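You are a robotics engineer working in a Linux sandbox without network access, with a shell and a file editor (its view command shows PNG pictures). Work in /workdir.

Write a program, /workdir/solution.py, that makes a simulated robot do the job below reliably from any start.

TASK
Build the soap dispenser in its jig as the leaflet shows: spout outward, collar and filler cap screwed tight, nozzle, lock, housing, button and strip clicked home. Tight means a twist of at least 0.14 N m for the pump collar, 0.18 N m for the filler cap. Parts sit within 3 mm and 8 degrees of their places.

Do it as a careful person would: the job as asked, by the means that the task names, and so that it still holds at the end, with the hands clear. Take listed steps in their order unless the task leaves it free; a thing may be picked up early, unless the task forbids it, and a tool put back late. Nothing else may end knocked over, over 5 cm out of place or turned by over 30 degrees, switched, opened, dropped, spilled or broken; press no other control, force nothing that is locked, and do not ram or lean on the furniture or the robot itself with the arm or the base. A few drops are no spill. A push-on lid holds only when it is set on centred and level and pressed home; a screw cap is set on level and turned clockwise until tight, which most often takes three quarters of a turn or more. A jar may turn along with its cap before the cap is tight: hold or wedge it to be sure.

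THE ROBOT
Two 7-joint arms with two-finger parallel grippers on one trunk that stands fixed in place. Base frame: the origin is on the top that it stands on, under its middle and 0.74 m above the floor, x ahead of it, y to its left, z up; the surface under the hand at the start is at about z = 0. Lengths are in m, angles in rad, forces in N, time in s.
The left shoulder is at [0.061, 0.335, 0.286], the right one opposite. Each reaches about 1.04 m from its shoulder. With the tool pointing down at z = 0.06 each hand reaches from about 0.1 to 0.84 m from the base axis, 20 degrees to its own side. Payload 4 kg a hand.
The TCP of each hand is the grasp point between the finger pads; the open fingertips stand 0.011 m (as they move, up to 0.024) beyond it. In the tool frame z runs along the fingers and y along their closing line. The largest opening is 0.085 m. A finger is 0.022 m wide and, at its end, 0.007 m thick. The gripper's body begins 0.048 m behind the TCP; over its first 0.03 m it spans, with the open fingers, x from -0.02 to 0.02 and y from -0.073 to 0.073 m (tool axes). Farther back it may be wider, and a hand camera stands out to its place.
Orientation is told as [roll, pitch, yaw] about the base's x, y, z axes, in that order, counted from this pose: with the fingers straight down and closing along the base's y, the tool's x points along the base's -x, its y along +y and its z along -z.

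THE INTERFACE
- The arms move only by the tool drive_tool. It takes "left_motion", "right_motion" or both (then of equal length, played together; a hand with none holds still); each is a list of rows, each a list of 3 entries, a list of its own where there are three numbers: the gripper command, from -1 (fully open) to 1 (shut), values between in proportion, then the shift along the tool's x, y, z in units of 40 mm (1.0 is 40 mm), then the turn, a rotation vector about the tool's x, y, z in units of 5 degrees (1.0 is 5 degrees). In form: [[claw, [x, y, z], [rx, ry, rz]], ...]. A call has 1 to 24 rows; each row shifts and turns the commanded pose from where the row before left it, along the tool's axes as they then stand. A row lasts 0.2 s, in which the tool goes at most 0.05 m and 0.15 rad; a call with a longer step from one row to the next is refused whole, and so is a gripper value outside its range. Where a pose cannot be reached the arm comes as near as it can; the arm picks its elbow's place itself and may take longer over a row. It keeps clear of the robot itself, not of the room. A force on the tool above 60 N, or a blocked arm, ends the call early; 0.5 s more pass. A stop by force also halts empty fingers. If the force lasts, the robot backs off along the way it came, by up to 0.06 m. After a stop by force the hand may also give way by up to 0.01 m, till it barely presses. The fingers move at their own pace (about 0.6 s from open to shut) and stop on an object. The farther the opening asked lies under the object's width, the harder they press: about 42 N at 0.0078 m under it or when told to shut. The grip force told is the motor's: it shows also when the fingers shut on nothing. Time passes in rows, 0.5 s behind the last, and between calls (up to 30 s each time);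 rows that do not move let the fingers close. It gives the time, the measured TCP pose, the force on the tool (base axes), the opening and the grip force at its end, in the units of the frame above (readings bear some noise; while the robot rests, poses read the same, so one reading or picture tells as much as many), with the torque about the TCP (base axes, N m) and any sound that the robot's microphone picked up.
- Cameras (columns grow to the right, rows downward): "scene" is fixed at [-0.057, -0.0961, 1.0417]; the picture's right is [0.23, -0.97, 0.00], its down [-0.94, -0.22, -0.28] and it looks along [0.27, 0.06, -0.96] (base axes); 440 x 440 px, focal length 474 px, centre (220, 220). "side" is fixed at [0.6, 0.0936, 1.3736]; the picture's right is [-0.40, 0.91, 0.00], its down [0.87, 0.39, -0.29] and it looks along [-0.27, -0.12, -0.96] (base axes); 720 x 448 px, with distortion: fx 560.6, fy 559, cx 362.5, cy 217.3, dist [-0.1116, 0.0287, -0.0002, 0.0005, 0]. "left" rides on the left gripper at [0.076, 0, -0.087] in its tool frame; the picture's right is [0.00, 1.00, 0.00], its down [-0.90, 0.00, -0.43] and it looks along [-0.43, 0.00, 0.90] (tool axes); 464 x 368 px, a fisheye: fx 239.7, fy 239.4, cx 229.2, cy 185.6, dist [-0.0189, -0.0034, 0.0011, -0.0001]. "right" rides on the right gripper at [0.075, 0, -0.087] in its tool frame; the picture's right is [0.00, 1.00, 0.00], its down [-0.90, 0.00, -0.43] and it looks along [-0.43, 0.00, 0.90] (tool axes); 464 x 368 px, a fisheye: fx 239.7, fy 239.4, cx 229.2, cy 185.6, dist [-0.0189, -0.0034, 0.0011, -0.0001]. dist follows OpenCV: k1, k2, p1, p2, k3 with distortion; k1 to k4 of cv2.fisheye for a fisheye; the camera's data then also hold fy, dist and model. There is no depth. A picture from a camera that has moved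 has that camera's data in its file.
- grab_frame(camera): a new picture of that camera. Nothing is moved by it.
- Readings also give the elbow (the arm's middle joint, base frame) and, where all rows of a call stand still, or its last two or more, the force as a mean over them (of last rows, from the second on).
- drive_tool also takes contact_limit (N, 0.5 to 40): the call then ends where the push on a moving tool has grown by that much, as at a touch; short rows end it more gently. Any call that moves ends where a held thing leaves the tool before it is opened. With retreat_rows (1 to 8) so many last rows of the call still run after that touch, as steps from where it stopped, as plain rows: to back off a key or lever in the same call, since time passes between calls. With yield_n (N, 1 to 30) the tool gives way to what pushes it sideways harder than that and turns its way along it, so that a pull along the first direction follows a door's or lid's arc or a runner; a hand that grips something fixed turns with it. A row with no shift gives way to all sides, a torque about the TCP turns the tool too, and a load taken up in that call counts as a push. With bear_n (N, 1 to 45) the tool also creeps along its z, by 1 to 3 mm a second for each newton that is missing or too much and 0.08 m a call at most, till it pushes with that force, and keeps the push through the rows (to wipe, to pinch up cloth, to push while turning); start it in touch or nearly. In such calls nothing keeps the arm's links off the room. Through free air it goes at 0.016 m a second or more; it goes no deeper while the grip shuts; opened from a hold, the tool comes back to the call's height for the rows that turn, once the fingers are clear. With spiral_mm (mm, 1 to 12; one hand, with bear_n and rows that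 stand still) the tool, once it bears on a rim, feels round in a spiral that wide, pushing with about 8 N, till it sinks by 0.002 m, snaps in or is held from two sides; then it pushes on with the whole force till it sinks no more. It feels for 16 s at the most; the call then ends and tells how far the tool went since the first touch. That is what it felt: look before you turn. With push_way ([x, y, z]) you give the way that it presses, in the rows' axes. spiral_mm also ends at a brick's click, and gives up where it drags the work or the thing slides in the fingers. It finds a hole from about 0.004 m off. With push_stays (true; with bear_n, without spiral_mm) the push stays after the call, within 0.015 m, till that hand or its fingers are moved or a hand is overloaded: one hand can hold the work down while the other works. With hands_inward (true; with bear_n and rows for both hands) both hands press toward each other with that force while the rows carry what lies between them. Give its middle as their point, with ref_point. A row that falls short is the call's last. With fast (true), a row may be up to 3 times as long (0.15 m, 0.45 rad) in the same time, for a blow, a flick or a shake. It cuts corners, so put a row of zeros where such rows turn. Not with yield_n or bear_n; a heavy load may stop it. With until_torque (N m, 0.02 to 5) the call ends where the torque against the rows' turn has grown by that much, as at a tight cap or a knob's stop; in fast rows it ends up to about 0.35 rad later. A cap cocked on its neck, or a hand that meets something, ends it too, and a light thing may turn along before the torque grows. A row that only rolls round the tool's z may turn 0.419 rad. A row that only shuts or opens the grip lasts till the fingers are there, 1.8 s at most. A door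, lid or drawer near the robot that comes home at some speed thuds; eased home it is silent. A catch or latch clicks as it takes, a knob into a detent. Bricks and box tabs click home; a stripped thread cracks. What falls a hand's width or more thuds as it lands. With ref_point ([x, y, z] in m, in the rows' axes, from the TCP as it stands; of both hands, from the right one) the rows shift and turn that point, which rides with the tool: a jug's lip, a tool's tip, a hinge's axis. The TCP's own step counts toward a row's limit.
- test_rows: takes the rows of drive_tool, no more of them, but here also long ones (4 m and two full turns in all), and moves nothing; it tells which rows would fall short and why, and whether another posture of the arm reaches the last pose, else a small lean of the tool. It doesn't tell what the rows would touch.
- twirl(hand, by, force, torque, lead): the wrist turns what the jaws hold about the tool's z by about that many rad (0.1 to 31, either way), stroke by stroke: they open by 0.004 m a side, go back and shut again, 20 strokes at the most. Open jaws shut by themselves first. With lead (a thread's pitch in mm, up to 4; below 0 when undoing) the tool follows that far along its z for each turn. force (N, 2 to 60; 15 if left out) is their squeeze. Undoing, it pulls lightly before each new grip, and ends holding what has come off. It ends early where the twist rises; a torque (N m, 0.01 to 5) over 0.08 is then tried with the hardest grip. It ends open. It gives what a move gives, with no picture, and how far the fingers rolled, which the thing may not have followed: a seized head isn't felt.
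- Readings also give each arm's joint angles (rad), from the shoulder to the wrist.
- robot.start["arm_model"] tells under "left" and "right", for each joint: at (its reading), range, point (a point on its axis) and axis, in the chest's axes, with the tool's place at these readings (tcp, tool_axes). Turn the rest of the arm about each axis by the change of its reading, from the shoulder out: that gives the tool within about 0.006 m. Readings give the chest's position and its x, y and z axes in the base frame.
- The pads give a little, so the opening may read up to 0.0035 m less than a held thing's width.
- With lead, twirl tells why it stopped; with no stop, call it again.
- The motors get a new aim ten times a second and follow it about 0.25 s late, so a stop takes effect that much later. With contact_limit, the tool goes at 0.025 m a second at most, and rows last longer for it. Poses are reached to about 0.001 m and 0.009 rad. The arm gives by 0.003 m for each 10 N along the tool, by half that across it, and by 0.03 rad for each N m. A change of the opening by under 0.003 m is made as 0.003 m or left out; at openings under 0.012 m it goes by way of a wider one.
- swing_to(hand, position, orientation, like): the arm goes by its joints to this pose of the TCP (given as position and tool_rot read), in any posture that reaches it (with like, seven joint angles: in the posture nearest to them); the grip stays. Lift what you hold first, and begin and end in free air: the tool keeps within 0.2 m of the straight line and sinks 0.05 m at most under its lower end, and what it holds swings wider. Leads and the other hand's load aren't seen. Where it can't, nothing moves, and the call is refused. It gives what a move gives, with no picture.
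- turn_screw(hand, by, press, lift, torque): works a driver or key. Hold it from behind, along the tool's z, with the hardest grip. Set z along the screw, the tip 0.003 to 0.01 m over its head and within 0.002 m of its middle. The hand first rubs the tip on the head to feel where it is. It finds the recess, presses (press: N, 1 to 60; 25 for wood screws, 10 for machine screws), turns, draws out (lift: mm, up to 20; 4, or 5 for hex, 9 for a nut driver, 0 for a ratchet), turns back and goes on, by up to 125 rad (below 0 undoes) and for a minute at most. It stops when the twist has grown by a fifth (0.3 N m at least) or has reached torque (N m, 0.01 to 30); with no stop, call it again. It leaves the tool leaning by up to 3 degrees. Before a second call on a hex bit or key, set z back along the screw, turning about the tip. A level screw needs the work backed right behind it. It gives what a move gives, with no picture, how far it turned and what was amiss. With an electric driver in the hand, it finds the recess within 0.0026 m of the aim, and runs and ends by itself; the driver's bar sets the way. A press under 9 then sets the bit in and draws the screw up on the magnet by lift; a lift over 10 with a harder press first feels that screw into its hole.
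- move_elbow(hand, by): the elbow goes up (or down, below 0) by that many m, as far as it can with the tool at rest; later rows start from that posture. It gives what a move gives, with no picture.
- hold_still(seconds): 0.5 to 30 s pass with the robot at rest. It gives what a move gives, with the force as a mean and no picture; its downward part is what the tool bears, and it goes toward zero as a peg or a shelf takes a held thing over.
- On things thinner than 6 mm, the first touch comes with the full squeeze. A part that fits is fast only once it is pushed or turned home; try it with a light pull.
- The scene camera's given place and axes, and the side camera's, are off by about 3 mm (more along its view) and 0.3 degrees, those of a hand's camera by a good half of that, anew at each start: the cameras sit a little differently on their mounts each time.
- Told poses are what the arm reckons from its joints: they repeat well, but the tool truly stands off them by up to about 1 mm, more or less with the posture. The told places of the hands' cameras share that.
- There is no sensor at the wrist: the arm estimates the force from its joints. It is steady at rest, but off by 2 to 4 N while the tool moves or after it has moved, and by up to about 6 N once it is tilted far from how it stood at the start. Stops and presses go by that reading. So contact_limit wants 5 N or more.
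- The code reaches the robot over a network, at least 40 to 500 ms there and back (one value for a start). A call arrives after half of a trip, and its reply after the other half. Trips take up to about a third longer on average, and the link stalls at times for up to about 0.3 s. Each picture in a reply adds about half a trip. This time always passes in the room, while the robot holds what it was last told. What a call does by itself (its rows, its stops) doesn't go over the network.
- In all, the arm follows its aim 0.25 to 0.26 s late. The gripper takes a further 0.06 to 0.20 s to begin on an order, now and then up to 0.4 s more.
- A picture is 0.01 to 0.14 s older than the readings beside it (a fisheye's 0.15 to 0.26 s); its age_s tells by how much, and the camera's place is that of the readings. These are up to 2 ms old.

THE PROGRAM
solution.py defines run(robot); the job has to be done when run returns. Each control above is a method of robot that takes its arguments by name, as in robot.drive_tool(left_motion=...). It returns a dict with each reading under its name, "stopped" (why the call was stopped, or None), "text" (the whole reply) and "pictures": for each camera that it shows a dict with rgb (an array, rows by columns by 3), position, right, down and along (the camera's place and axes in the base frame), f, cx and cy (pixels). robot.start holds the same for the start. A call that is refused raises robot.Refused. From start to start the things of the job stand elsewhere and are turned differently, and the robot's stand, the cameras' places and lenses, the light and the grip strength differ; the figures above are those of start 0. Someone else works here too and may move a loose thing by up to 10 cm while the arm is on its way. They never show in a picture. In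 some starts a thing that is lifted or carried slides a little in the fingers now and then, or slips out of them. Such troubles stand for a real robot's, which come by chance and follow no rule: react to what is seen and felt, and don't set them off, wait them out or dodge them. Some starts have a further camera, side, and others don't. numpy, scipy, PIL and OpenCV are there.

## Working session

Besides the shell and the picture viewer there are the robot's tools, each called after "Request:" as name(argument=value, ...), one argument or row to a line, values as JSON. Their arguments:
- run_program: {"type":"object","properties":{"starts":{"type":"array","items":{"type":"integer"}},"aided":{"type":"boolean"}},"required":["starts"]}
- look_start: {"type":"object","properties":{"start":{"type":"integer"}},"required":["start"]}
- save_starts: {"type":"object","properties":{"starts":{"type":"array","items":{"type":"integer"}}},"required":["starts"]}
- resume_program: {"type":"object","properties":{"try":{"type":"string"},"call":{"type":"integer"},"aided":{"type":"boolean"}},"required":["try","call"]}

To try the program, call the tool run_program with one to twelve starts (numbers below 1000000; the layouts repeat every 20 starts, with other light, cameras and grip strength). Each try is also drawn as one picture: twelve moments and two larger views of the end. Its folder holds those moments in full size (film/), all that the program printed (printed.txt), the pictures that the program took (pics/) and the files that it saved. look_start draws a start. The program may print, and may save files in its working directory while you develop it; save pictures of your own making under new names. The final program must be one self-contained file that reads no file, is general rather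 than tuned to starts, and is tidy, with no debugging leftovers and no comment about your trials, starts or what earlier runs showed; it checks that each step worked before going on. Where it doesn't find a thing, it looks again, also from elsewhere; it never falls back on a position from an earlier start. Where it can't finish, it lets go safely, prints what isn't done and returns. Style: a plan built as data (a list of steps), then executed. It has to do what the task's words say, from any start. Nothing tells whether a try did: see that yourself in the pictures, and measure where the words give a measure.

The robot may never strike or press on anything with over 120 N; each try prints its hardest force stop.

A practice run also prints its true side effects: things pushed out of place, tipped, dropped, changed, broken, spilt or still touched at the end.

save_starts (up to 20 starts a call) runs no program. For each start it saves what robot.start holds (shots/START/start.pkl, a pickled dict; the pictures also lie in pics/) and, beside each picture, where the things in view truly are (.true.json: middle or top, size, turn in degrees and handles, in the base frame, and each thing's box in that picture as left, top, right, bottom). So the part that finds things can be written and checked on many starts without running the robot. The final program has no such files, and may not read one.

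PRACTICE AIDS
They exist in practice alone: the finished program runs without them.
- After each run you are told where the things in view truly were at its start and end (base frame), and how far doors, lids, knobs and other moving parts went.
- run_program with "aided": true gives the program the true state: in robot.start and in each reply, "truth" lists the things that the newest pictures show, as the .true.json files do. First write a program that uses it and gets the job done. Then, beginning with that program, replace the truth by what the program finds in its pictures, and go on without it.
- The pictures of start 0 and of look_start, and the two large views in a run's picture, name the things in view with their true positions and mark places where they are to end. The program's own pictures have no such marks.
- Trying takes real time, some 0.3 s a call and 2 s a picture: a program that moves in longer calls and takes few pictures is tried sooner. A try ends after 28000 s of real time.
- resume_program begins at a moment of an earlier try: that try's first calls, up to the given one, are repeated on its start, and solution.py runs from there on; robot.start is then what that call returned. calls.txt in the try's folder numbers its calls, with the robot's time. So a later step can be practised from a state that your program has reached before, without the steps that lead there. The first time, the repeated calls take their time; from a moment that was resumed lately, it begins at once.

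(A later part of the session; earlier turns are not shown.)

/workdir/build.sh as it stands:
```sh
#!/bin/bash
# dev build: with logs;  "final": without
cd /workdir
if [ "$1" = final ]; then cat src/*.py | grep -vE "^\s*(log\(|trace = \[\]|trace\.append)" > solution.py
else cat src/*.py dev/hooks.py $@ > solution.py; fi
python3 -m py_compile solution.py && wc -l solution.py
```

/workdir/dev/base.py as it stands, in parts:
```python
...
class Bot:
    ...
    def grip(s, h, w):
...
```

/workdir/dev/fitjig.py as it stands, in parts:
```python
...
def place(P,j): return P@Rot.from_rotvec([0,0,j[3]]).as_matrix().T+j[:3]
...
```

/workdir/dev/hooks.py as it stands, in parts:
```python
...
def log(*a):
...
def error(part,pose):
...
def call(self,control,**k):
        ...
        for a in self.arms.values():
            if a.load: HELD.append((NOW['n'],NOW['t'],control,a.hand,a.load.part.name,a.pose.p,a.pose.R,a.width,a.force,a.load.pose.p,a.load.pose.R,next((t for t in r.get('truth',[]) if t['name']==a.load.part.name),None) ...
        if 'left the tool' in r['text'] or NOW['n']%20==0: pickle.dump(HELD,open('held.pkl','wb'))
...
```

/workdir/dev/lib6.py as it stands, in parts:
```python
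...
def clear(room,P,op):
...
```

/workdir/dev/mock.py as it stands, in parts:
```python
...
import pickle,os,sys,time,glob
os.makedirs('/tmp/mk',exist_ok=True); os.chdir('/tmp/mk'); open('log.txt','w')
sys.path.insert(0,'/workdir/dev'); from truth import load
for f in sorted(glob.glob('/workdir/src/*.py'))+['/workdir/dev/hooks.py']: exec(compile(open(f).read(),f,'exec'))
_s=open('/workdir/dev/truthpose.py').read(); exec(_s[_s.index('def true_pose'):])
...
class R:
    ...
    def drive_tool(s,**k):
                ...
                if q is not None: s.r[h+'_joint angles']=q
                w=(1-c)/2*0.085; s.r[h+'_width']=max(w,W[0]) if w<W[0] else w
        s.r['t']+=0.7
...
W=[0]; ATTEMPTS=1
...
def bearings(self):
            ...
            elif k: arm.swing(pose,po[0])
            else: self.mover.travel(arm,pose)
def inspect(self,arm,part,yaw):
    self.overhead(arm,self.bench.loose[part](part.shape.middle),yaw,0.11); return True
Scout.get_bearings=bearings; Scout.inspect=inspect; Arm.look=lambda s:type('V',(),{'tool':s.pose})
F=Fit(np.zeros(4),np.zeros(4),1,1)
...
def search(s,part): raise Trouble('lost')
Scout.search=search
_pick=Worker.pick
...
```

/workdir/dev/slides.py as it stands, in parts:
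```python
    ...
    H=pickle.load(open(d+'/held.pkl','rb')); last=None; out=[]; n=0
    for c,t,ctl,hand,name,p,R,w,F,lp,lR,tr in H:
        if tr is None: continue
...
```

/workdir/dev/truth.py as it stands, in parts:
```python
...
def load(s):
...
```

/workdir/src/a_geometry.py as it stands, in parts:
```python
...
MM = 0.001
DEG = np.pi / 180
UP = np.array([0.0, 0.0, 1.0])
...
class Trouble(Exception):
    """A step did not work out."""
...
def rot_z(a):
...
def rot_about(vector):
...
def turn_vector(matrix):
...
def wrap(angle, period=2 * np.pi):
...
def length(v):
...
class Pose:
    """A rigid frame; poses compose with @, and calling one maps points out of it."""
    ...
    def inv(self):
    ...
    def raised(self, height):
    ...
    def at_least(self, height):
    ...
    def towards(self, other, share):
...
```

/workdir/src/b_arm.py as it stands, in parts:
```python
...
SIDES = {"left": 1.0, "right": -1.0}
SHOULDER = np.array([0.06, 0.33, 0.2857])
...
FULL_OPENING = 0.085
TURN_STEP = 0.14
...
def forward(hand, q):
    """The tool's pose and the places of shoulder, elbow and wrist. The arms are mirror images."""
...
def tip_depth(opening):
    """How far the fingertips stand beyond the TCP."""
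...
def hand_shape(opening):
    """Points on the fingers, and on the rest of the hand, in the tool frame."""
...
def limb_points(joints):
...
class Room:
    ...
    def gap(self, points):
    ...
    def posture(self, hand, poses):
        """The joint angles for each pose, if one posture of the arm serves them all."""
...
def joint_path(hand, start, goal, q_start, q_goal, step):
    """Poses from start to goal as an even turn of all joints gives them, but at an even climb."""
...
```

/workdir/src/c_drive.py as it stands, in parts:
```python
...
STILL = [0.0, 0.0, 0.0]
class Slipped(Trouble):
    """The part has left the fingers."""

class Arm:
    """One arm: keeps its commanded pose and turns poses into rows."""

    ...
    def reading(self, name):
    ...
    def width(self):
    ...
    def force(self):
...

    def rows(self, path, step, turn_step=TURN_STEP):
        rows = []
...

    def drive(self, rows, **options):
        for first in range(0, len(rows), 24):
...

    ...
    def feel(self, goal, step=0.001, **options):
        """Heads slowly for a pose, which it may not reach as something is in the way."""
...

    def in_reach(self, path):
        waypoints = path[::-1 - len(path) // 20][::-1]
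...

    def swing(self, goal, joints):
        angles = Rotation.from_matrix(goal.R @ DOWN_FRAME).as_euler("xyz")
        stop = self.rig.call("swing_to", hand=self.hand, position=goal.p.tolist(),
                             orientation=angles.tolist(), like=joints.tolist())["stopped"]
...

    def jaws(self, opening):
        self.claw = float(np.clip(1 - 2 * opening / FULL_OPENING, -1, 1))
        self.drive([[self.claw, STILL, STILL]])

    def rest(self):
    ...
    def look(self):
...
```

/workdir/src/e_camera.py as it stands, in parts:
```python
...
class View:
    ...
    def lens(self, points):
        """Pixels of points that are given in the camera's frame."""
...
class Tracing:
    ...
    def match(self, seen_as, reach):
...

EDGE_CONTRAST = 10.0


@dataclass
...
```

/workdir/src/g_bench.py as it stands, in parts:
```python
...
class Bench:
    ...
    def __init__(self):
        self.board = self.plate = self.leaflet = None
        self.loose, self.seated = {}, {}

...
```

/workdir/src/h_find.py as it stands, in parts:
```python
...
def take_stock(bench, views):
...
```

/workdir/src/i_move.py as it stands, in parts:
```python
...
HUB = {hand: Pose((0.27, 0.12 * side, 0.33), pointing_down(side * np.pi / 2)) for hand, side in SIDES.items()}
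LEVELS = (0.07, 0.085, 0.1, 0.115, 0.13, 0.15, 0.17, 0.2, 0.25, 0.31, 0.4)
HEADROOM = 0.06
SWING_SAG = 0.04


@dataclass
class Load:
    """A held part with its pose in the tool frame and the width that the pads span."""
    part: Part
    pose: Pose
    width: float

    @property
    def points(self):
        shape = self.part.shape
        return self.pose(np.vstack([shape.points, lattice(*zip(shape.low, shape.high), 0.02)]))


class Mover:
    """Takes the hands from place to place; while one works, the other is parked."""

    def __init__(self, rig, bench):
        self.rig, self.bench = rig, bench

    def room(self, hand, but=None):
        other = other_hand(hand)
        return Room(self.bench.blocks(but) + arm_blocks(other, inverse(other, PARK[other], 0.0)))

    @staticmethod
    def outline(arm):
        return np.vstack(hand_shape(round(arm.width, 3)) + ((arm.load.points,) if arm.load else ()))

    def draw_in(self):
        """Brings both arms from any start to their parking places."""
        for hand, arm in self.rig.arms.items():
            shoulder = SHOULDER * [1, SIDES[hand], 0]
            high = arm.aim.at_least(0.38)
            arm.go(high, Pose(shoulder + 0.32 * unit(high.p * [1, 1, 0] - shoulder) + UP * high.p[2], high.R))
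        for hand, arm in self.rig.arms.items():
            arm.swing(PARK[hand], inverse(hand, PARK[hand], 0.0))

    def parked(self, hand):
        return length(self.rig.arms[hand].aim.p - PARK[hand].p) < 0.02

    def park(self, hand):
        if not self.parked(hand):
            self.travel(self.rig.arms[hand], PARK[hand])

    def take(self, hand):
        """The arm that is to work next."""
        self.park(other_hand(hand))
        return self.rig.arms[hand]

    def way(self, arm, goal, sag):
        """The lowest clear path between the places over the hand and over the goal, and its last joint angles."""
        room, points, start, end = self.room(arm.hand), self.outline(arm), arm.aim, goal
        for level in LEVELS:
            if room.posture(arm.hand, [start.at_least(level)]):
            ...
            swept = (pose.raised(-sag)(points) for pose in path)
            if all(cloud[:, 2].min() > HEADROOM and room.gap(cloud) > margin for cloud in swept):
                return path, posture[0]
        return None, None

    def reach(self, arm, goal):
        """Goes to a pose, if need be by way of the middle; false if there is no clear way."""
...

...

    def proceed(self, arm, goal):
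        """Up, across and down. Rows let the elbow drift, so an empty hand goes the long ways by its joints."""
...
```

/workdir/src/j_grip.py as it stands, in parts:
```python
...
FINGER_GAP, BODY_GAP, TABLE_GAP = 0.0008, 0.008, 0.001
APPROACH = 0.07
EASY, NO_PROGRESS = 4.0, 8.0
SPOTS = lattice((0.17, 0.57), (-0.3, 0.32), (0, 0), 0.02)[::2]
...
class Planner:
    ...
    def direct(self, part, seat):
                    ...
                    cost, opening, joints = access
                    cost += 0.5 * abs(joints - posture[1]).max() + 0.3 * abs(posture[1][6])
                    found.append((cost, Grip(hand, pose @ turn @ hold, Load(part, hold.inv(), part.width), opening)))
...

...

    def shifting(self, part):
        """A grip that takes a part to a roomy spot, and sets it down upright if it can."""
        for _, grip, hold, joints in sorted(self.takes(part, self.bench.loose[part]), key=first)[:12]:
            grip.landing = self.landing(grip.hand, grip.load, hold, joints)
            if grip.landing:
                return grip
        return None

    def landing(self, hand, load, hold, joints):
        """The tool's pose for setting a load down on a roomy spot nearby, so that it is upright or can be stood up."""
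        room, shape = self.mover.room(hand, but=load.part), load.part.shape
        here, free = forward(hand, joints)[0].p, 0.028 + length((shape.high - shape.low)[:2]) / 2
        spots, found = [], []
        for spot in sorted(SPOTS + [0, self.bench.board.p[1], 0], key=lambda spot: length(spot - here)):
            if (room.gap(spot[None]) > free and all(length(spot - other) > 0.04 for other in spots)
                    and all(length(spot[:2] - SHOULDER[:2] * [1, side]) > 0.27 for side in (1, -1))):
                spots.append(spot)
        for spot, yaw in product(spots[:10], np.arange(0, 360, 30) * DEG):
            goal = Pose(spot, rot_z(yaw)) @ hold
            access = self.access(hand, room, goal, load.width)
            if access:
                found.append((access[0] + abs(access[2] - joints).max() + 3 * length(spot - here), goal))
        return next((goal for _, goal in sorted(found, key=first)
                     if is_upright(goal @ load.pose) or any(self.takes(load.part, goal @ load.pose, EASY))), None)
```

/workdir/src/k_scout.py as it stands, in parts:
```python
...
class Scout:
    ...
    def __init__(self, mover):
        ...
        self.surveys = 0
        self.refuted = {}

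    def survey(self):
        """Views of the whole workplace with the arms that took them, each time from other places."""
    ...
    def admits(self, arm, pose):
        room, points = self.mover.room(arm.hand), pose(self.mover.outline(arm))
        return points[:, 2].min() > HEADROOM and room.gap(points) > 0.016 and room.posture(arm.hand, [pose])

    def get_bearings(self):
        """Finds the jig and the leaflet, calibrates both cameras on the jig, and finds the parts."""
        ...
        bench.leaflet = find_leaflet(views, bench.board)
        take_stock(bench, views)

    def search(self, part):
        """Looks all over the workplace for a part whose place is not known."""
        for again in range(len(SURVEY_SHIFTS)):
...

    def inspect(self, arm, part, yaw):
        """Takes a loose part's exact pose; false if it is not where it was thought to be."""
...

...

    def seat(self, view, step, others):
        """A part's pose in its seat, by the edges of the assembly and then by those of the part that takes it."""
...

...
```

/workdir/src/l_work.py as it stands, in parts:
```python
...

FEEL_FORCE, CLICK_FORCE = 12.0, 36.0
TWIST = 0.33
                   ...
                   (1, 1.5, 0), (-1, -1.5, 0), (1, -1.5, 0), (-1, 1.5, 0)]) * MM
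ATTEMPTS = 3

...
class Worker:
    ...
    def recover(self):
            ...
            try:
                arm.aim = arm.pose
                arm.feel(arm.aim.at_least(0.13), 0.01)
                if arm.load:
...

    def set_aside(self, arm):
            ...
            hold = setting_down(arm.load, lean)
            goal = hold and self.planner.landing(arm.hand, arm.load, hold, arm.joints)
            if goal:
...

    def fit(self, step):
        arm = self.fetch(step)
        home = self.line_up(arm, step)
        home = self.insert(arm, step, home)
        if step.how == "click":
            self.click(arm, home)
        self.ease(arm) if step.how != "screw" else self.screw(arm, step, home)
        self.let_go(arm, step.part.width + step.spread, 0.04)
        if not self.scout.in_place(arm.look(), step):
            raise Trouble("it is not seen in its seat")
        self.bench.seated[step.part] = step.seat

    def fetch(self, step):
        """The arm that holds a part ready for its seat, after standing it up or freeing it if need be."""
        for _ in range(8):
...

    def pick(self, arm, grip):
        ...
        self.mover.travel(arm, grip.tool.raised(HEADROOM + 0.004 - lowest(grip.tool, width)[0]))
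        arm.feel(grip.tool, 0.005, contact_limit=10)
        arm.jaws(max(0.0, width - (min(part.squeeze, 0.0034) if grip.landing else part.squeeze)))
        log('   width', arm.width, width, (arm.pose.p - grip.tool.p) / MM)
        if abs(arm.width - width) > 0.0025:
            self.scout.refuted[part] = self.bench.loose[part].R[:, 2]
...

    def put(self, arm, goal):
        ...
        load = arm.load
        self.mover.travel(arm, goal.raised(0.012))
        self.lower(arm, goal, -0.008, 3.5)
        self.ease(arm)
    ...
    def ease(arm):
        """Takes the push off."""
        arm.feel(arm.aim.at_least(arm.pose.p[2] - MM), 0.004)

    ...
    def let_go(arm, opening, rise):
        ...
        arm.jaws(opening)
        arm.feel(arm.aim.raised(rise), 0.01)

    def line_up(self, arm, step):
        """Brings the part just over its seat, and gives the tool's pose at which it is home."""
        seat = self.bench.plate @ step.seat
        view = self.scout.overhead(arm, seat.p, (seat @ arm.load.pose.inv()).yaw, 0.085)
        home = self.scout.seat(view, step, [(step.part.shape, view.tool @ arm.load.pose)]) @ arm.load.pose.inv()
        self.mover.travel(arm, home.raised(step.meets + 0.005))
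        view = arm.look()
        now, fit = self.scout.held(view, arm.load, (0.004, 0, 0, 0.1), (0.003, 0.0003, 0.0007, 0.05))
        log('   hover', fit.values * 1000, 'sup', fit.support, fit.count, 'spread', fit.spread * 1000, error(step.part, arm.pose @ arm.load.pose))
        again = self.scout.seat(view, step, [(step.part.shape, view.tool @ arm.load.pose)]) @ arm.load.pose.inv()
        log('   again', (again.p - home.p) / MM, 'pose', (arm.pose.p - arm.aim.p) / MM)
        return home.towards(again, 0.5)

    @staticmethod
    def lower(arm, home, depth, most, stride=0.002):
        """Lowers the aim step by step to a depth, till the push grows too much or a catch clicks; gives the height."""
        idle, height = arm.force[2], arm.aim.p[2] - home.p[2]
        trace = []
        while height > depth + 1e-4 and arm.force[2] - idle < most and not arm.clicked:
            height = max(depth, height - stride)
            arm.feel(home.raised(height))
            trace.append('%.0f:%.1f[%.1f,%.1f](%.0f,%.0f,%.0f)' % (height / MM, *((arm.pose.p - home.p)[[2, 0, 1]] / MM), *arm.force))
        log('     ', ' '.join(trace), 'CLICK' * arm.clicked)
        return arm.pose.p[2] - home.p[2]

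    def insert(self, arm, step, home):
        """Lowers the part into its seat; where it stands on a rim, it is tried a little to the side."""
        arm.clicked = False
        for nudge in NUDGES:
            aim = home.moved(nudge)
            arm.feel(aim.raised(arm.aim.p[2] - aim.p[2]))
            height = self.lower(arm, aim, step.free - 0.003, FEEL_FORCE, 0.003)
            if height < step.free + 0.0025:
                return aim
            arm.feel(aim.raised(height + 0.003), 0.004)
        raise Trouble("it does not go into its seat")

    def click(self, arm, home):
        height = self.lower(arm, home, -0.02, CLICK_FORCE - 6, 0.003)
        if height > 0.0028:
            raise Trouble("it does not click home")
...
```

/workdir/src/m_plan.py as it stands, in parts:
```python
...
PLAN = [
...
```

View /workdir/pics/t.png

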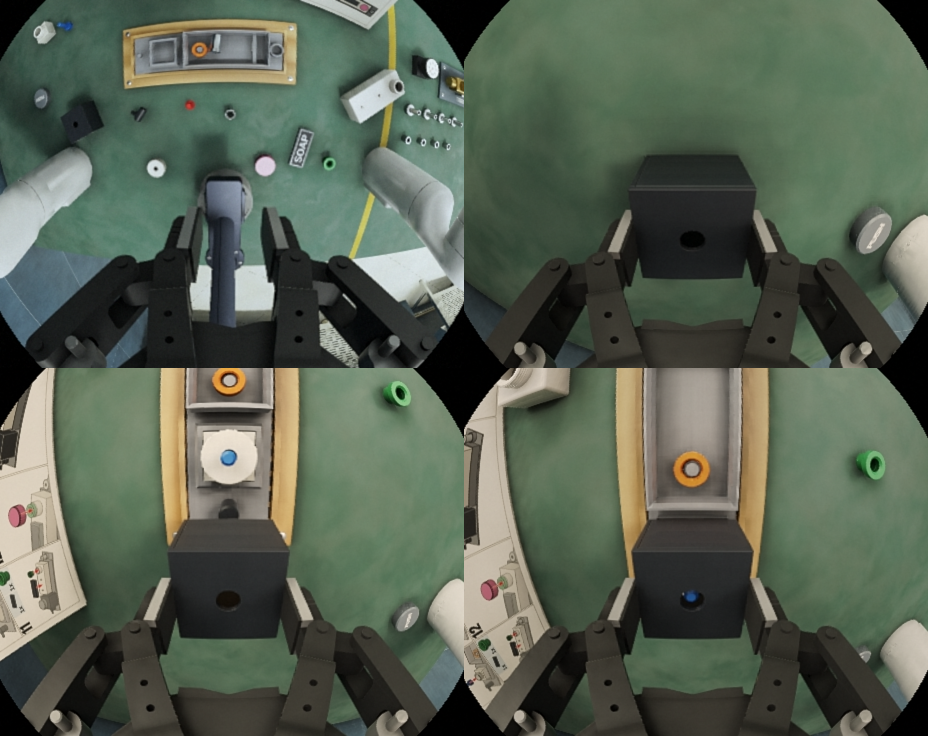

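```bash
cd /workdir && cp -r src /tmp/src_020 && python3 - <<'E'
def sub(f,a,b):
    s=open(f).read(); assert a in s,(f,a); open(f,'w').write(s.replace(a,b))
f='src/c_drive.py'
sub(f,'''class Arm:
    """One arm''','''class OutOfReach(Trouble):
    """The arm could not follow its rows."""


class Arm:
    """One arm''')
s=open(f).read()
a=s.index('    def drive(self, rows'); b=s.index('    def in_reach')
s=s[:a]+'''    def drive(self, rows, goal, **options):
        for done in range(0, len(rows), 24):
            reply = self.rig.call("drive_tool", **{f"{self.hand}_motion": rows[done:done + 24]}, **options)
            self.clicked |= "snap" in reply["text"]
            self.check(reply)
            if "out of reach" in reply["text"]:
                self.aim = self.pose
                raise OutOfReach(f"the {self.hand} arm fell short")
        self.aim = goal

    def check(self, reply):
        if reply["stopped"]:
            self.aim = self.pose
            if "left the tool" in reply["stopped"]:
                raise Slipped("it slipped in the fingers")
            raise Trouble(f"the {self.hand} arm was stopped: {reply['stopped']}")

    def go(self, *path, step=0.04, **options):
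        """Goes straight from pose to pose, by so much a row."""
        goal = path[-1]
        if len(path) > 1 or not (np.allclose(goal.p, self.aim.p) and np.allclose(goal.R, self.aim.R)):
            self.drive(self.rows(list(path), step, 1.06 * TURN_STEP), goal, **options)

'''+s[b:]
a=s.index('        stop = self.rig.call("swing_to"'); b=s.index('    def jaws')
s=s[:a]+'''        self.check(self.rig.call("swing_to", hand=self.hand, position=goal.p.tolist(),
                                 orientation=angles.tolist(), like=joints.tolist()))
        self.aim = goal

'''+s[b:]
s=s.replace("self.drive([[self.claw, STILL, STILL]])","self.drive([[self.claw, STILL, STILL]], self.aim)")
s=s.replace('''    def rows(self, path''','''    def grips(self, width):
        """Whether the fingers press on something of about this width."""
        return self.reading("gripper_force") > 0.5 and abs(self.width - width) < 0.0028

    def rows(self, path''')
open(f,'w').write(s)

f='src/i_move.py'
sub(f,"LEVELS = (0.07,","LEVELS = (0.06, 0.07,")
sub(f,"HEADROOM = 0.06\n","HEADROOM, CARRY_HEIGHT = 0.06, 0.03\n")
sub(f,'''    def draw_in(self):''','''    @staticmethod
    def floor(arm):
        """An empty hand passes over any loose part; a part is carried low, as far as the way is known to be clear."""
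        return CARRY_HEIGHT if arm.load else HEADROOM

    def draw_in(self):''')
sub(f,'''            if all(cloud[:, 2].min() > HEADROOM and room.gap(cloud) > margin for cloud in swept):
''','''            limbs = (limb_points(forward(arm.hand, q)[1]) for q in np.linspace(arm.joints, posture[0], 7)[2:])
            if (all(cloud[:, 2].min() > self.floor(arm) and room.gap(cloud) > margin for cloud in swept)
                    and all(room.gap(cloud) > 0.06 for cloud in limbs)):
''')
s=open(f).read(); a=s.index('    def proceed')
s=s[:a]+'''    @staticmethod
    def suits_rows(arm, path, joints):
        """Rows that turn the tool far let the elbow drift out, so such ways are gone by the joints."""
        change = abs(joints - arm.joints)
        turn = length(turn_vector(path[0].R.T @ path[-1].R))
        return change.max() < 0.7 or (arm.load and turn < 0.8 and change[2] < 0.4 and change.max() < 1.8)

    def proceed(self, arm, goal):
        """Up, across and down."""
        path, joints = self.way(arm, goal, 0.0)
        by_rows = path and self.suits_rows(arm, path, joints) and arm.in_reach(path + [goal])
        if not by_rows:
            path, joints = self.way(arm, goal, SWING_SAG)
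        if path is None:
            return False
        log('travel', arm.hand, 'rows' if by_rows else 'swing', len(path), 'z', path[0].p[2], path[-1].p[2], goal.p, goal.yaw / DEG, arm.joints, joints)
        try:
            arm.go(path[0], step=0.025)
        except OutOfReach:
            if arm.aim(self.outline(arm))[:, 2].min() < HEADROOM + SWING_SAG:
                raise
            by_rows = False
        if by_rows:
            arm.go(*path[1:], step=0.049)
        else:
            arm.swing(path[-1], joints)
        arm.go(goal, step=0.025)
        return True
'''
open(f,'w').write(s)

f='src/j_grip.py'
sub(f,'''cost += 0.5 * abs(joints - posture[1]).max() + 0.3 * abs(posture[1][6])''',
'''cost += (0.3 * abs(joints - posture[1]).max() + 0.3 * abs(posture[1][6])
                             + 0.5 * abs(wrap((pose @ turn).yaw - seat.yaw)))''')

f='src/k_scout.py'
sub(f,"return points[:, 2].min() > HEADROOM and","return points[:, 2].min() > self.mover.floor(arm) and")
sub(f,'''        self.refuted = {}
''','''        self.refuted = {}
        self.record = None
''')
sub(f,'''    def inspect(self''','''    def beside_jig(self, arm, over):
        """A view of a seat and of the load, which hangs over the mat beside the jig, turned as it is over the seat."""
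        board, reach = self.bench.board, 0.075 + length(arm.load.part.shape.high[:2])
        near = np.sign(arm.aim.p[0] - board.p[0])
        for side, rise, back in product((near, -near), np.arange(0.05, 0.2, 0.015), (0.04, 0.0)):
            pose = Pose([board.p[0] + side * reach, over.p[1], rise], over.R).moved(-back * over.R[:, 0])
            if self.admits(arm, pose) and self.mover.reach(arm, pose):
                return arm.look()
        return self.overhead(arm, over.p, over.yaw, 0.085)

    def note_jig(self, arm):
        """Keeps a picture of the whole jig, against which a part that falls on it stands out."""
        view = self.overhead(arm, self.bench.board.p, np.pi, 0.16)
        self.record = (arm, arm.aim, arm.joints, view)

    def review_jig(self):
        """The kept picture of the jig, and a new one from the same place."""
        arm, pose, joints, before = self.record
        self.mover.travel(self.mover.take(arm.hand), pose)
        if abs(arm.joints - joints).max() > 0.1:
            arm.swing(pose, joints)
        arm.jaws(before.opening)
        return before, arm.look()

    def inspect(self''')
sub(f,'''        take_stock(bench, views)

    def search''','''        take_stock(bench, views)
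        self.note_jig(arm)

    def search''')
sub(f,'''    def seat(self, view''','''    def slide(self, view, load):
        """How far a load has slid along the fingers, and the share of its edges that are where they were."""
        tracing = Tracing(view, view.tool @ load.pose, [(load.part.shape, Pose())], spacing=2.0)
        slides = np.arange(0, 15) * MM
        merits = np.array([tracing.met(view.pose.inv() @ view.tool @ load.pose.raised(slide)).mean() for slide in slides])
        log('   slide', merits)
        return slides[np.argmax(merits * np.where(slides > 0.002, 0.8, 1))], merits[:3].max()

    def seat(self, view''')

f='src/e_camera.py'
sub(f,'''

EDGE_CONTRAST = 10.0''','''
    def met(self, seen_as):
        """For each point, how clearly an edge passes through it."""
        target, normal, weight = self.match(seen_as, 1)
        return weight * np.exp(-(((target - self.view.lens(seen_as(self.points))) * normal).sum(1) / 1.1) ** 2)


EDGE_CONTRAST = 10.0''')

f='src/l_work.py'
s=open(f).read()
s=s.replace("arm.feel(arm.aim.at_least(0.13), 0.01)","arm.go(arm.aim.at_least(0.13), step=0.01)")
s=s.replace('''                arm.aim = arm.pose
                arm.go(arm.aim.at_least''','''                arm.rest()
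                arm.aim = arm.pose
                if arm.load and not arm.grips(arm.load.width):
                    self.bench.fallen[arm.load.part] = (arm.pose @ arm.load.pose).p
                    self.let_go(arm, arm.load.width + 0.012, 0.0)
                arm.go(arm.aim.at_least''')
s=s.replace("arm.feel(grip.tool, 0.005, contact_limit=10)","arm.go(grip.tool, step=0.005, contact_limit=10)")
s=s.replace("log('   width', arm.width, width,","log('   width', arm.width, width, arm.reading('gripper_force'),")
s=s.replace("if abs(arm.width - width) > 0.0025:","if not arm.grips(width):")
s=s.replace("arm.feel(arm.aim.at_least(arm.pose.p[2] - MM), 0.004)","arm.go(Pose(arm.pose.p - UP * MM, arm.pose.R).at_least(arm.aim.p[2]), step=0.004)")
s=s.replace("arm.feel(arm.aim.raised(rise), 0.01)","arm.go(arm.aim.raised(rise), step=0.01)")
s=s.replace("self.mover.travel(arm, goal.raised(0.012))\n        self.lower(arm, goal, -0.008, 3.5)","self.mover.travel(arm, goal.raised(0.016))\n        self.lower(arm, goal, -0.008, 3.5)")
a=s.index('    def fit(self, step)'); b=s.index('    def fetch')
s=s[:a]+'''    def fit(self, step):
        if step.part not in self.bench.seated:
            arm = self.fetch(step)
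            home = self.insert(arm, step, self.line_up(arm, step))
            getattr(self, step.how)(arm, step, home)
            self.bench.seated[step.part] = step.seat
        arm = self.mover.take(self.rig.last_hand)
        seat = self.bench.plate @ step.seat
        if not self.scout.in_place(self.scout.overhead(arm, seat.p, arm.aim.yaw, 0.11), step):
            del self.bench.seated[step.part]
            raise Trouble("it is not seen in its seat")
        self.scout.note_jig(arm)

'''+s[b:]
a=s.index('    def line_up')
s=s[:a]+'''    def line_up(self, arm, step):
        """Brings the part just over its seat, and gives the tool's pose at which it is home."""
        def home_in(view):
            return self.scout.seat(view, step, [(step.part.shape, view.tool @ arm.load.pose)]) @ arm.load.pose.inv()

        view = self.scout.beside_jig(arm, self.bench.plate @ step.seat @ arm.load.pose.inv())
        slide, share = self.scout.slide(view, arm.load)
        log('   beside', slide, share, error(step.part, arm.pose @ arm.load.pose))
        if slide > 0.002:
            raise Trouble("it has slid in the fingers")
        home = home_in(view)
        self.mover.travel(arm, home.raised(step.meets + 0.006))
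        again = home_in(arm.look())
        log('   again', (again.p - home.p) / MM, 'pose', (arm.pose.p - arm.aim.p) / MM, error(step.part, arm.pose @ arm.load.pose))
        return home.towards(again, 0.6)

    @staticmethod
    def lower(arm, home, depth, most, stride=0.002, steady=False):
        """Lowers the aim step by step to a depth, till the push grows too much or a catch clicks; gives the height.

        A push bends the arm aside; if steady, the aim makes up for that.
        """
        idle, height = arm.force[2], arm.aim.p[2] - home.p[2]
        trace = []
        while height > depth + 1e-4 and arm.force[2] - idle < most and not arm.clicked:
            height = max(depth, height - stride)
            shift = np.clip((arm.aim.p - arm.pose.p) * [1, 1, 0], -0.004, 0.004)
            tilt = np.clip(turn_vector(arm.aim.R @ arm.pose.R.T) * [1, 1, 0], -0.04, 0.04)
            arm.go(Pose(home.p + steady * shift + UP * height, rot_about(steady * tilt) @ home.R), step=0.001)
            trace.append('%.0f:%.1f[%.1f,%.1f](%.0f,%.0f,%.0f)' % (height / MM, *((arm.pose.p - home.p)[[2, 0, 1]] / MM), *arm.force))
            if steady and arm.pose.p[2] < home.p[2] - 0.002:
                break
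        log('     ', ' '.join(trace), 'CLICK' * arm.clicked)
        return arm.pose.p[2] - home.p[2]

    def insert(self, arm, step, home):
        """Lowers the part into its seat; where it stands on a rim, it is tried a little to the side."""
        arm.clicked = False
        for nudge in NUDGES:
            aim = home.moved(nudge)
            arm.go(aim.raised(arm.aim.p[2] - aim.p[2]), step=0.001)
            height = self.lower(arm, aim, step.free - 0.003, FEEL_FORCE, 0.003)
            if arm.clicked or height < step.free + 0.0025:
                return aim
            arm.go(aim.raised(height + 0.003), step=0.004)
        raise Trouble("it does not go into its seat")

    def leave(self, arm, step, home):
        self.ease(arm)
        self.let_go(arm, step.part.width + step.spread, 0.04)

    def press(self, arm, home):
        """Pushes straight down from where the hand is till a catch clicks."""
        return self.lower(arm, Pose([*arm.pose.p[:2], home.p[2]], home.R), -0.022, CLICK_FORCE, steady=True)

    def click(self, arm, step, home):
        """Pushes the part home in the grip or, if it slides in the grip, with the fingertips."""
        self.press(arm, home)
        self.leave(arm, step, home)
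        if not arm.clicked:
            opening = max(0.0, step.part.width - 0.028)
            top = Pose([*home.p[:2], step.seat.p[2] + step.part.shape.high[2] + tip_depth(opening)], home.R)
            arm.go(top.raised(step.meets + 0.01), step=0.01)
            arm.jaws(opening)
            height = self.press(arm, top)
            arm.go(top.raised(0.03), step=0.005)
            if not arm.clicked and height > 0.001:
                raise Trouble("it does not click home")

    def screw(self, arm, step, home):
        for _ in range(3):
            reply = self.rig.call("twirl", hand=arm.hand, by=24, force=20, torque=TWIST, lead=step.lead)
            arm.aim, arm.load = arm.pose, None
            log('   twirl', reply.get('fingers rolled'), reply['stopped'], (arm.pose.p - home.p) / MM, arm.width, arm.joints)
            if "twist" in (reply["stopped"] or ""):
                return self.let_go(arm, step.part.width + step.spread, 0.04)
        raise Trouble("it does not come tight")
'''
s=s.replace("FEEL_FORCE, CLICK_FORCE = 12.0, 36.0","FEEL_FORCE, CLICK_FORCE = 12.0, 30.0")
s=s.replace("arm = self.mover.take(self.rig.last_hand)","arm = self.mover.working")
open(f,'w').write(s)
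sub('src/i_move.py','''        self.rig, self.bench = rig, bench

    def room''','''        self.rig, self.bench = rig, bench
        self.working = None

    def room''')
sub('src/i_move.py','''        return self.rig.arms[hand]

    def way''','''        self.working = self.rig.arms[hand]
        return self.working

    def way''')
sub('src/g_bench.py',"self.loose, self.seated = {}, {}","self.loose, self.seated, self.fallen = {}, {}, {}")
s=open('src/m_plan.py').read().replace('"set"','"leave"'); open('src/m_plan.py','w').write(s)
sub('dev/hooks.py',"a.load.pose.R,next(","a.load.pose.R,a.joints,a.reading('gripper_force'),next(")
sub('dev/slides.py',"lp,lR,tr in H","lp,lR,*_,tr in H")
sub('dev/mock.py',"s.r[h+'_width']=max(w,W[0]) if w<W[0] else w","s.r[h+'_width']=max(w,W[0]); s.r[h+'_gripper_force']=20.*(w<W[0])")
sub('dev/mock.py',"Scout.search=search","Scout.search=search; Scout.slide=lambda *a:(0,1)\n_press=Worker.press\ndef press(s,arm,home): arm.clicked=True\nWorker.press=press")
sub('dev/mock.py',"else: self.mover.travel(arm,pose)\n","else: self.mover.travel(arm,pose)\n    self.note_jig(arm)\n")
sub('dev/mock.py',"{'tool':s.pose}","{'tool':s.pose,'opening':s.width}")
E
grep -n "feel(" src/*.py; ./build.sh; (timeout 500 python3 dev/mock.py 9 8 5 > /tmp/m1.txt 2>&1; cat /tmp/m1.txt | cut -c1-250; awk '/travel/{print $4}' /tmp/mk/log.txt | sort | uniq -c)
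```

```text
1788 solution.py
== 9 lock barrel: there is no clear way for the left hand
Not done: lock barrel, soap nozzle, pump body, check valve, pump spring, blue piston, pump collar, pump housing, push button, soap tank, front strip, filler sieve, filler cap
   t 166 calls 89 cpu 13 barrel:l L20/66 g22
== 8 The dispenser is built.
   t 802 calls 546 cpu 35 barrel:r L20/66 g41; nozzle:l L35/55 g38; body:l L55/55 g10; housing:r L20/20 g32; sieve:r L35/35 g28
== 5 The dispenser is built.
   t 948 calls 622 cpu 45 barrel:r L20/66 g3; nozzle:l L20/20 g29; nozzle:r L35/55 g28; housing:l L35/35 g29; button:l L20/20 g90; tank:r L35/35 g67; sieve:r L35/35 g51; cap:l L20/20 g22
    139 rows
    137 swing
```

```bash
cd /workdir && cat > /tmp/a.py <<'E'
import sys; sys.argv=['x']; __name__='m'
exec(open('/workdir/dev/mock.py').read())
_way=Mover.way
def way(self,arm,goal,sag):
    r=_way(self,arm,goal,sag)
    if arm.load and arm.load.part is LOCK:
        room=self.room(arm.hand)
        print('way',sag,arm.aim.p.round(3),goal.p.round(3),round(goal.yaw/DEG),arm.joints.round(2),r[0] and len(r[0]),[(l,room.posture(arm.hand,[goal.at_least(l),goal]) and room.posture(arm.hand,[goal.at_least(l),goal])[0].round(2)) for l in (0.1,0.2)])
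    return r
Mover.way=way
S=9; OUT=[]; PLAN=PLAN[1:2]; run(R(S)); print(OUT)
E
python3 /tmp/a.py | cut -c1-260
```

```text
way 0.0 [ 0.179 -0.092  0.048] [0.179 0.005 0.053] 60 [1.33 0.86 0.   1.49 0.06 1.14 0.12] None [(0.1, array([ 0.86,  1.14,  0.76,  2.42, -1.45,  1.81, -2.82])), (0.2, None)]
way 0.04 [ 0.179 -0.092  0.048] [0.179 0.005 0.053] 60 [1.33 0.86 0.   1.49 0.06 1.14 0.12] None [(0.1, array([ 0.86,  1.14,  0.76,  2.42, -1.45,  1.81, -2.82])), (0.2, None)]
way 0.0 [ 0.179 -0.092  0.048] [0.27 0.12 0.33] 90 [1.33 0.86 0.   1.49 0.06 1.14 0.12] 15 [(0.1, array([ 0.79, -0.02, -0.  ,  1.81, -0.  ,  1.36,  0.79])), (0.2, array([ 0.79, -0.02, -0.  ,  1.81, -0.  ,  1.36,  0.79]))]
way 0.0 [0.27 0.12 0.33] [0.179 0.005 0.053] 60 [ 0.79 -0.02 -0.    1.81 -0.    1.36  0.79] 47 [(0.1, array([ 0.86,  1.14,  0.76,  2.42, -1.45,  1.81, -2.82])), (0.2, None)]
way 0.04 [0.27 0.12 0.33] [0.179 0.005 0.053] 60 [ 0.79 -0.02 -0.    1.81 -0.    1.36  0.79] None [(0.1, array([ 0.86,  1.14,  0.76,  2.42, -1.45,  1.81, -2.82])), (0.2, None)]
lock barrel: there is no clear way for the left hand
way 0.0 [0.27 0.12 0.33] [0.341 0.295 0.053] -120 [ 0.79 -0.02 -0.    1.81 -0.    1.36  0.79] 31 [(0.1, array([ 0.55,  1.12, -0.78,  2.29,  1.15,  1.73,  2.75])), (0.2, None)]
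way 0.04 [0.27 0.12 0.33] [0.341 0.295 0.053] -120 [ 0.79 -0.02 -0.    1.81 -0.    1.36  0.79] 30 [(0.1, array([ 0.55,  1.12, -0.78,  2.29,  1.15,  1.73,  2.75])), (0.2, None)]
Not done: lock barrel
['barrel:l L20/66 g22']
```

```bash
cd /workdir && python3 - <<'E'
def sub(f,a,b):
    s=open(f).read(); assert a in s,(f,a); open(f,'w').write(s.replace(a,b))
f='src/i_move.py'
s=open(f).read(); a=s.index('    def way('); b=s.index('    def reach(')
s=s[:a]+s[b:]
a=s.index('    @staticmethod\n    def outline'); b=s.index('    def draw_in')
s=s[:a]+s[b:]
s=s.replace('''class Mover:
''','''@dataclass
class Traveller:
    """A hand as it sets out: where it is, how far it is open and what it holds."""
    hand: str
    pose: Pose
    joints: np.ndarray
    opening: float
    load: Load = None

    @classmethod
    def of(cls, arm):
        return cls(arm.hand, arm.aim, arm.joints, arm.width, arm.load)

    @cached_property
    def outline(self):
        return np.vstack(hand_shape(round(self.opening, 3)) + ((self.load.points,) if self.load else ()))

    def fits(self, room, pose, margin):
        """An empty hand passes over any loose part; a part is carried low, as far as the way is known to be clear."""
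        points = pose(self.outline)
        return points[:, 2].min() > (CARRY_HEIGHT if self.load else HEADROOM) and room.gap(points) > margin

    def way(self, room, goal, sag):
        """The lowest clear path between the places over the hand and over the goal, and its last joint angles."""
        start, end = self.pose, goal
        for level in LEVELS:
            if room.posture(self.hand, [start.at_least(level)]):
                start = start.at_least(level)
            if room.posture(self.hand, [end.at_least(level), goal]):
                end = end.at_least(level)
            posture = room.posture(self.hand, [end, goal])
            if posture is None:
                break
            path = [start] + joint_path(self.hand, start, end, self.joints, posture[0], 0.03 if self.load else 0.045)
            margin = min(0.014, *[room.gap(pose.at_least(0.3).raised(-sag)(self.outline)) - 0.002 for pose in (start, end)])
            limbs = (limb_points(forward(self.hand, q)[1]) for q in np.linspace(self.joints, posture[0], 7)[2:])
            if (all(self.fits(room, pose.raised(-sag), margin) for pose in path)
                    and all(room.gap(points) > 0.06 for points in limbs)):
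                return path, posture[0]
        return None, None


class Mover:
''')
s=s.replace('''        path, joints = self.way(arm, goal, 0.0)
''','''        room, traveller = self.room(arm.hand), Traveller.of(arm)
        path, joints = traveller.way(room, goal, 0.0)
''').replace("self.way(arm, goal, SWING_SAG)","traveller.way(room, goal, SWING_SAG)").replace("arm.aim(self.outline(arm))","arm.aim(traveller.outline)")
open(f,'w').write(s)
f='src/k_scout.py'
s=open(f).read(); a=s.index('        room, points = self.mover.room'); b=s.index('    def get_bearings')
s=s[:a]+'''        room = self.mover.room(arm.hand)
        return Traveller.of(arm).fits(room, pose, 0.016) and room.posture(arm.hand, [pose])

'''+s[b:]
open(f,'w').write(s)
f='src/j_grip.py'
s=open(f).read(); a=s.index('    def shifting')
s=s[:a]+'''    def shifting(self, part):
        """A grip that takes a part to a roomy spot, and sets it down upright if it can."""
        kinds, found = {}, [(np.inf, None)]
        for take in sorted(self.takes(part, self.bench.loose[part]), key=first):
            grip, hold = take[1:3]
            kinds.setdefault((grip.hand, *np.round(4 * grip.tool.R).flat, round(4 * hold.R[2, 0])), take)
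        for cost, grip, hold, joints in list(kinds.values())[:16]:
            if cost + 1.5 < min(found, key=first)[0]:
                more, grip.landing = self.landing(Traveller(grip.hand, grip.tool, joints, grip.load.width, grip.load), hold)
                found.append((cost + more, grip))
        return min(found, key=first)[1]

    def landing(self, traveller, hold):
        """The cost and the tool's pose for setting a load down on a roomy spot, so that it is upright or can be stood up."""
        hand, load, here = traveller.hand, traveller.load, traveller.pose.p
        room, shape = self.mover.room(hand, but=load.part), load.part.shape
        free, spots, found = 0.028 + length((shape.high - shape.low)[:2]) / 2, [], []
        for spot in sorted(SPOTS + [0, self.bench.board.p[1], 0], key=lambda spot: length(spot - here)):
            if (room.gap(spot[None]) > free and all(length(spot - other) > 0.05 for other in spots)
                    and all(length(spot[:2] - SHOULDER[:2] * [1, side]) > 0.27 for side in (1, -1))):
                spots.append(spot)
        for spot, yaw in product(spots[:14], np.arange(0, 360, 30) * DEG):
            goal = Pose(spot, rot_z(yaw)) @ hold
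            access = self.access(hand, room, goal, load.width)
            if access:
                found.append((access[0] + abs(access[2] - traveller.joints).max() + 3 * length(spot - here), goal))
        for cost, goal in sorted(found, key=first)[:20]:
            if ((is_upright(goal @ load.pose) or any(self.takes(load.part, goal @ load.pose, EASY)))
                    and traveller.way(room, goal.raised(LANDING_HEIGHT), SWING_SAG)[0]):
                return cost, goal
        return np.inf, None
'''
s=s.replace("APPROACH = 0.07\n","APPROACH, LANDING_HEIGHT = 0.07, 0.016\n")
open(f,'w').write(s)
sub('src/l_work.py',"goal = hold and self.planner.landing(arm.hand, arm.load, hold, arm.joints)","goal = hold and self.planner.landing(Traveller.of(arm), hold)[1]")
sub('src/l_work.py',"goal.raised(0.016)","goal.raised(LANDING_HEIGHT)")
sub('dev/mock.py',"os.makedirs('/tmp/mk',exist_ok=True); os.chdir('/tmp/mk')","D=os.environ.get('MK','/tmp/mk'); os.makedirs(D,exist_ok=True); os.chdir(D)")
E
./build.sh; export OMP_NUM_THREADS=1; (MK=/tmp/mk2 timeout 570 python3 dev/mock.py 0 1 2 3 4 6 7 8 10 11 > /tmp/m2.txt 2>&1 &) ; timeout 570 python3 dev/mock.py 9 5 12 13 14 15 16 17 18 19 > /tmp/m1.txt 2>&1; cat /tmp/m1.txt /tmp/m2.txt | sed 's/The dispenser is built./ok/' | tr -d '\n' | sed 's/==/\n/g' | cut -c1-200
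```

```text
1809 solution.py

 9 ok   t 831 calls 556 cpu 58 barrel:l L20/66 g22; nozzle:l L45/45 g38; spring:l L35/35 g27; collar:l L20/20 g48; button:l L0/0 g145
 5 ok   t 922 calls 600 cpu 138 barrel:r L35/51 g4; nozzle:l L20/20 g29; nozzle:r L35/55 g28; housing:l L35/35 g29; button:l L20/20 g90; tank:l L35/35 g60; sieve:l L0/0 g80; cap:l L20/20 g22
 12 ok   t 810 calls 543 cpu 50 barrel:r L35/51 g90; nozzle:l L45/45 g7; button:l L20/20 g49; tank:l L0/0 g77; cap:l L35/35 g35
 13 ok   t 773 calls 535 cpu 57 barrel:r L0/0 g2; barrel:r L45/41 g19; nozzle:l L35/55 g17; button:l L35/35 g20
 14 ok   t 763 calls 513 cpu 41 barrel:l L45/41 g25; nozzle:l L0/0 g59; nozzle:l L45/45 g30; collar:l g5; button:l L35/35 g13
 15 ok   t 807 calls 541 cpu 42 barrel:r L35/51 g40; nozzle:l L0/0 g23; nozzle:l L35/55 g34; cap:r L0/0 g70
 16 ok   t 704 calls 481 cpu 32 barrel:l L20/66 g13; nozzle:l L35/55 g9
 17 ok   t 722 calls 495 cpu 31 barrel:r L35/51 g35; nozzle:l L45/45 g80
 18 ok   t 726 calls 493 cpu 39 barrel:r L35/51 g18; nozzle:l L35/55 g35
 19 ok   t 755 calls 508 cpu 38 barrel:l L35/51 g17; nozzle:r L35/55 g68; tank:r L0/0 g53
 0 ok   t 756 calls 510 cpu 39 barrel:l L35/51 g18; nozzle:l L35/55 g54; strip:r L35/35 g46
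 1 ok   t 726 calls 493 cpu 38 barrel:r L45/41 g35; nozzle:l L35/55 g6
 2 ok   t 788 calls 525 cpu 50 barrel:l L35/51 g21; nozzle:l L35/55 g12; body:l L35/35 g24; collar:l L35/35 g60
 3 ok   t 849 calls 564 cpu 64 seal:r L35/35 g31; barrel:r L0/0 g19; barrel:r L35/51 g37; nozzle:l L35/55 g25; valve:r g5; button:l L35/35 g29
 4 ok   t 806 calls 558 cpu 53 barrel:r L35/51 g29; nozzle:l L0/0 g27; nozzle:l L35/55 g28; piston:l L20/20 g64; button:l L35/35 g31
 6 ok   t 923 calls 611 cpu 74 seal:r L20/20 g35; barrel:l L0/0 g16; barrel:r L20/66 g34; nozzle:l L35/55 g39; spring:l L35/35 g33; housing:l L20/20 g53; cap:r L35/35 g12
 7 ok   t 726 calls 493 cpu 42 barrel:r L35/51 g29; nozzle:l L45/45 g72
 8 ok   t 794 calls 537 cpu 53 barrel:r L20/66 g41; nozzle:r L45/45 g32; body:r L20/20 g29; housing:r L20/20 g32; sieve:r L35/35 g28
 10 ok   t 755 calls 512 cpu 38 barrel:l L35/51 g39; nozzle:l L20/20 g103; nozzle:r L35/55 g21
 11 ok   t 815 calls 543 cpu 44 barrel:l L35/51 g14; nozzle:l L35/35 g43; nozzle:r L35/55 g16; cap:r L20/20 g16
```

```bash
cd /workdir && cat > dev/e9.py <<'E'


def run(robot):
    rng = np.random.default_rng(int(abs(robot.start["left_position"][0] * 1e6 + robot.start["right_position"][1] * 1e7)))
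    w = Worker(robot); b = w.bench
    n = int(rng.choice([0, 0, 1, 3, 4, 4, 7, 8, 9, 11]))
    log('BUILD', n)
    w.mover.draw_in(); w.scout.get_bearings()
    for step in PLAN[:n]:
        if not w.persist(step.part.name, w.fit, step): return
    def drop(step):
        part = step.part
        arm = w.fetch(step)
        over = b.plate @ step.seat @ arm.load.pose.inv()
        view = w.scout.beside_jig(arm, over)
        log('   beside', *w.scout.slide(view, arm.load), error(part, arm.pose @ arm.load.pose))
        side = np.sign(arm.aim.p[0] - b.board.p[0])
        on_jig = rng.random() < 0.75
        end = Pose([b.board.p[0] + (rng.uniform(-0.025, 0.02) * side if on_jig else side * 0.08), over.p[1] + rng.uniform(-0.04, 0.04), 0.05], over.R)
        way = np.array([-side, rng.uniform(-0.5, 0.5), 0]) * rng.uniform(0.02, 0.05)
        if not on_jig: way = np.array([0, rng.choice([-1, 1]) * 0.08, 0]); end = end.moved([side * 0.04, 0, rng.uniform(0.01, 0.05)])
        while not all(w.scout.admits(arm, end.moved(-k * way)) for k in (0, 0.5, 1, 1.5)):
            end = end.raised(0.01)
            if end.p[2] > 0.25: raise Trouble('no room')
        w.mover.travel(arm, end.moved(-1.5 * way))
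        rows = arm.rows([end.moved(-way)], length(way) / 2 + 1e-5); arm.aim = end.moved(-way)
        arm.claw = float(1 - 2 * (arm.load.width + 0.004) / FULL_OPENING); arm.load = None
        arm.drive(rows + arm.rows([end], length(way) / 3 + 1e-5), end)
        arm.rig.call("hold_still", seconds=2)
        ref = w.scout.record[3].number
        before, now = w.scout.review_jig(); arm = w.mover.working
        w.scout.record = (*w.scout.record[:3], now)
        t = TRUTH.get(part.name)
        log('DROPPED', part.name, 'ref', ref, 'now', now.number, 'from', end.p - b.board.p, t and (np.round((t['centre'] - b.board.p) * 1000), t['tilt']))
        if t:
            c = np.array(t['centre'])
            b.seated[part] = b.plate.inv() @ Pose(c - part.shape.middle + [0, 0, 0.005], rot_z((t['yaw'] + 90) * DEG))
            for k in range(3):
                w.scout.overhead(arm, c + rot_z(k * 2.094 + 0.5)[:, 0] * 0.065, arm.aim.yaw, 0.09)
        else:
            b.seated[part] = Pose((2, 2, 0))
    for step in PLAN[n:]:
        w.persist(step.part.name, drop, step)
    for hand in SIDES: w.persist(hand, w.mover.park, hand)
    print('built', n)
_look = Arm.look
def look(self):
    v = _look(self); v.number = NOW['pics']; return v
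Arm.look = look
E
sed -i 's/^ATTEMPTS = 3/ATTEMPTS = 2/' src/l_work.py; ./build.sh dev/e9.py
```

```text
1858 solution.py
```

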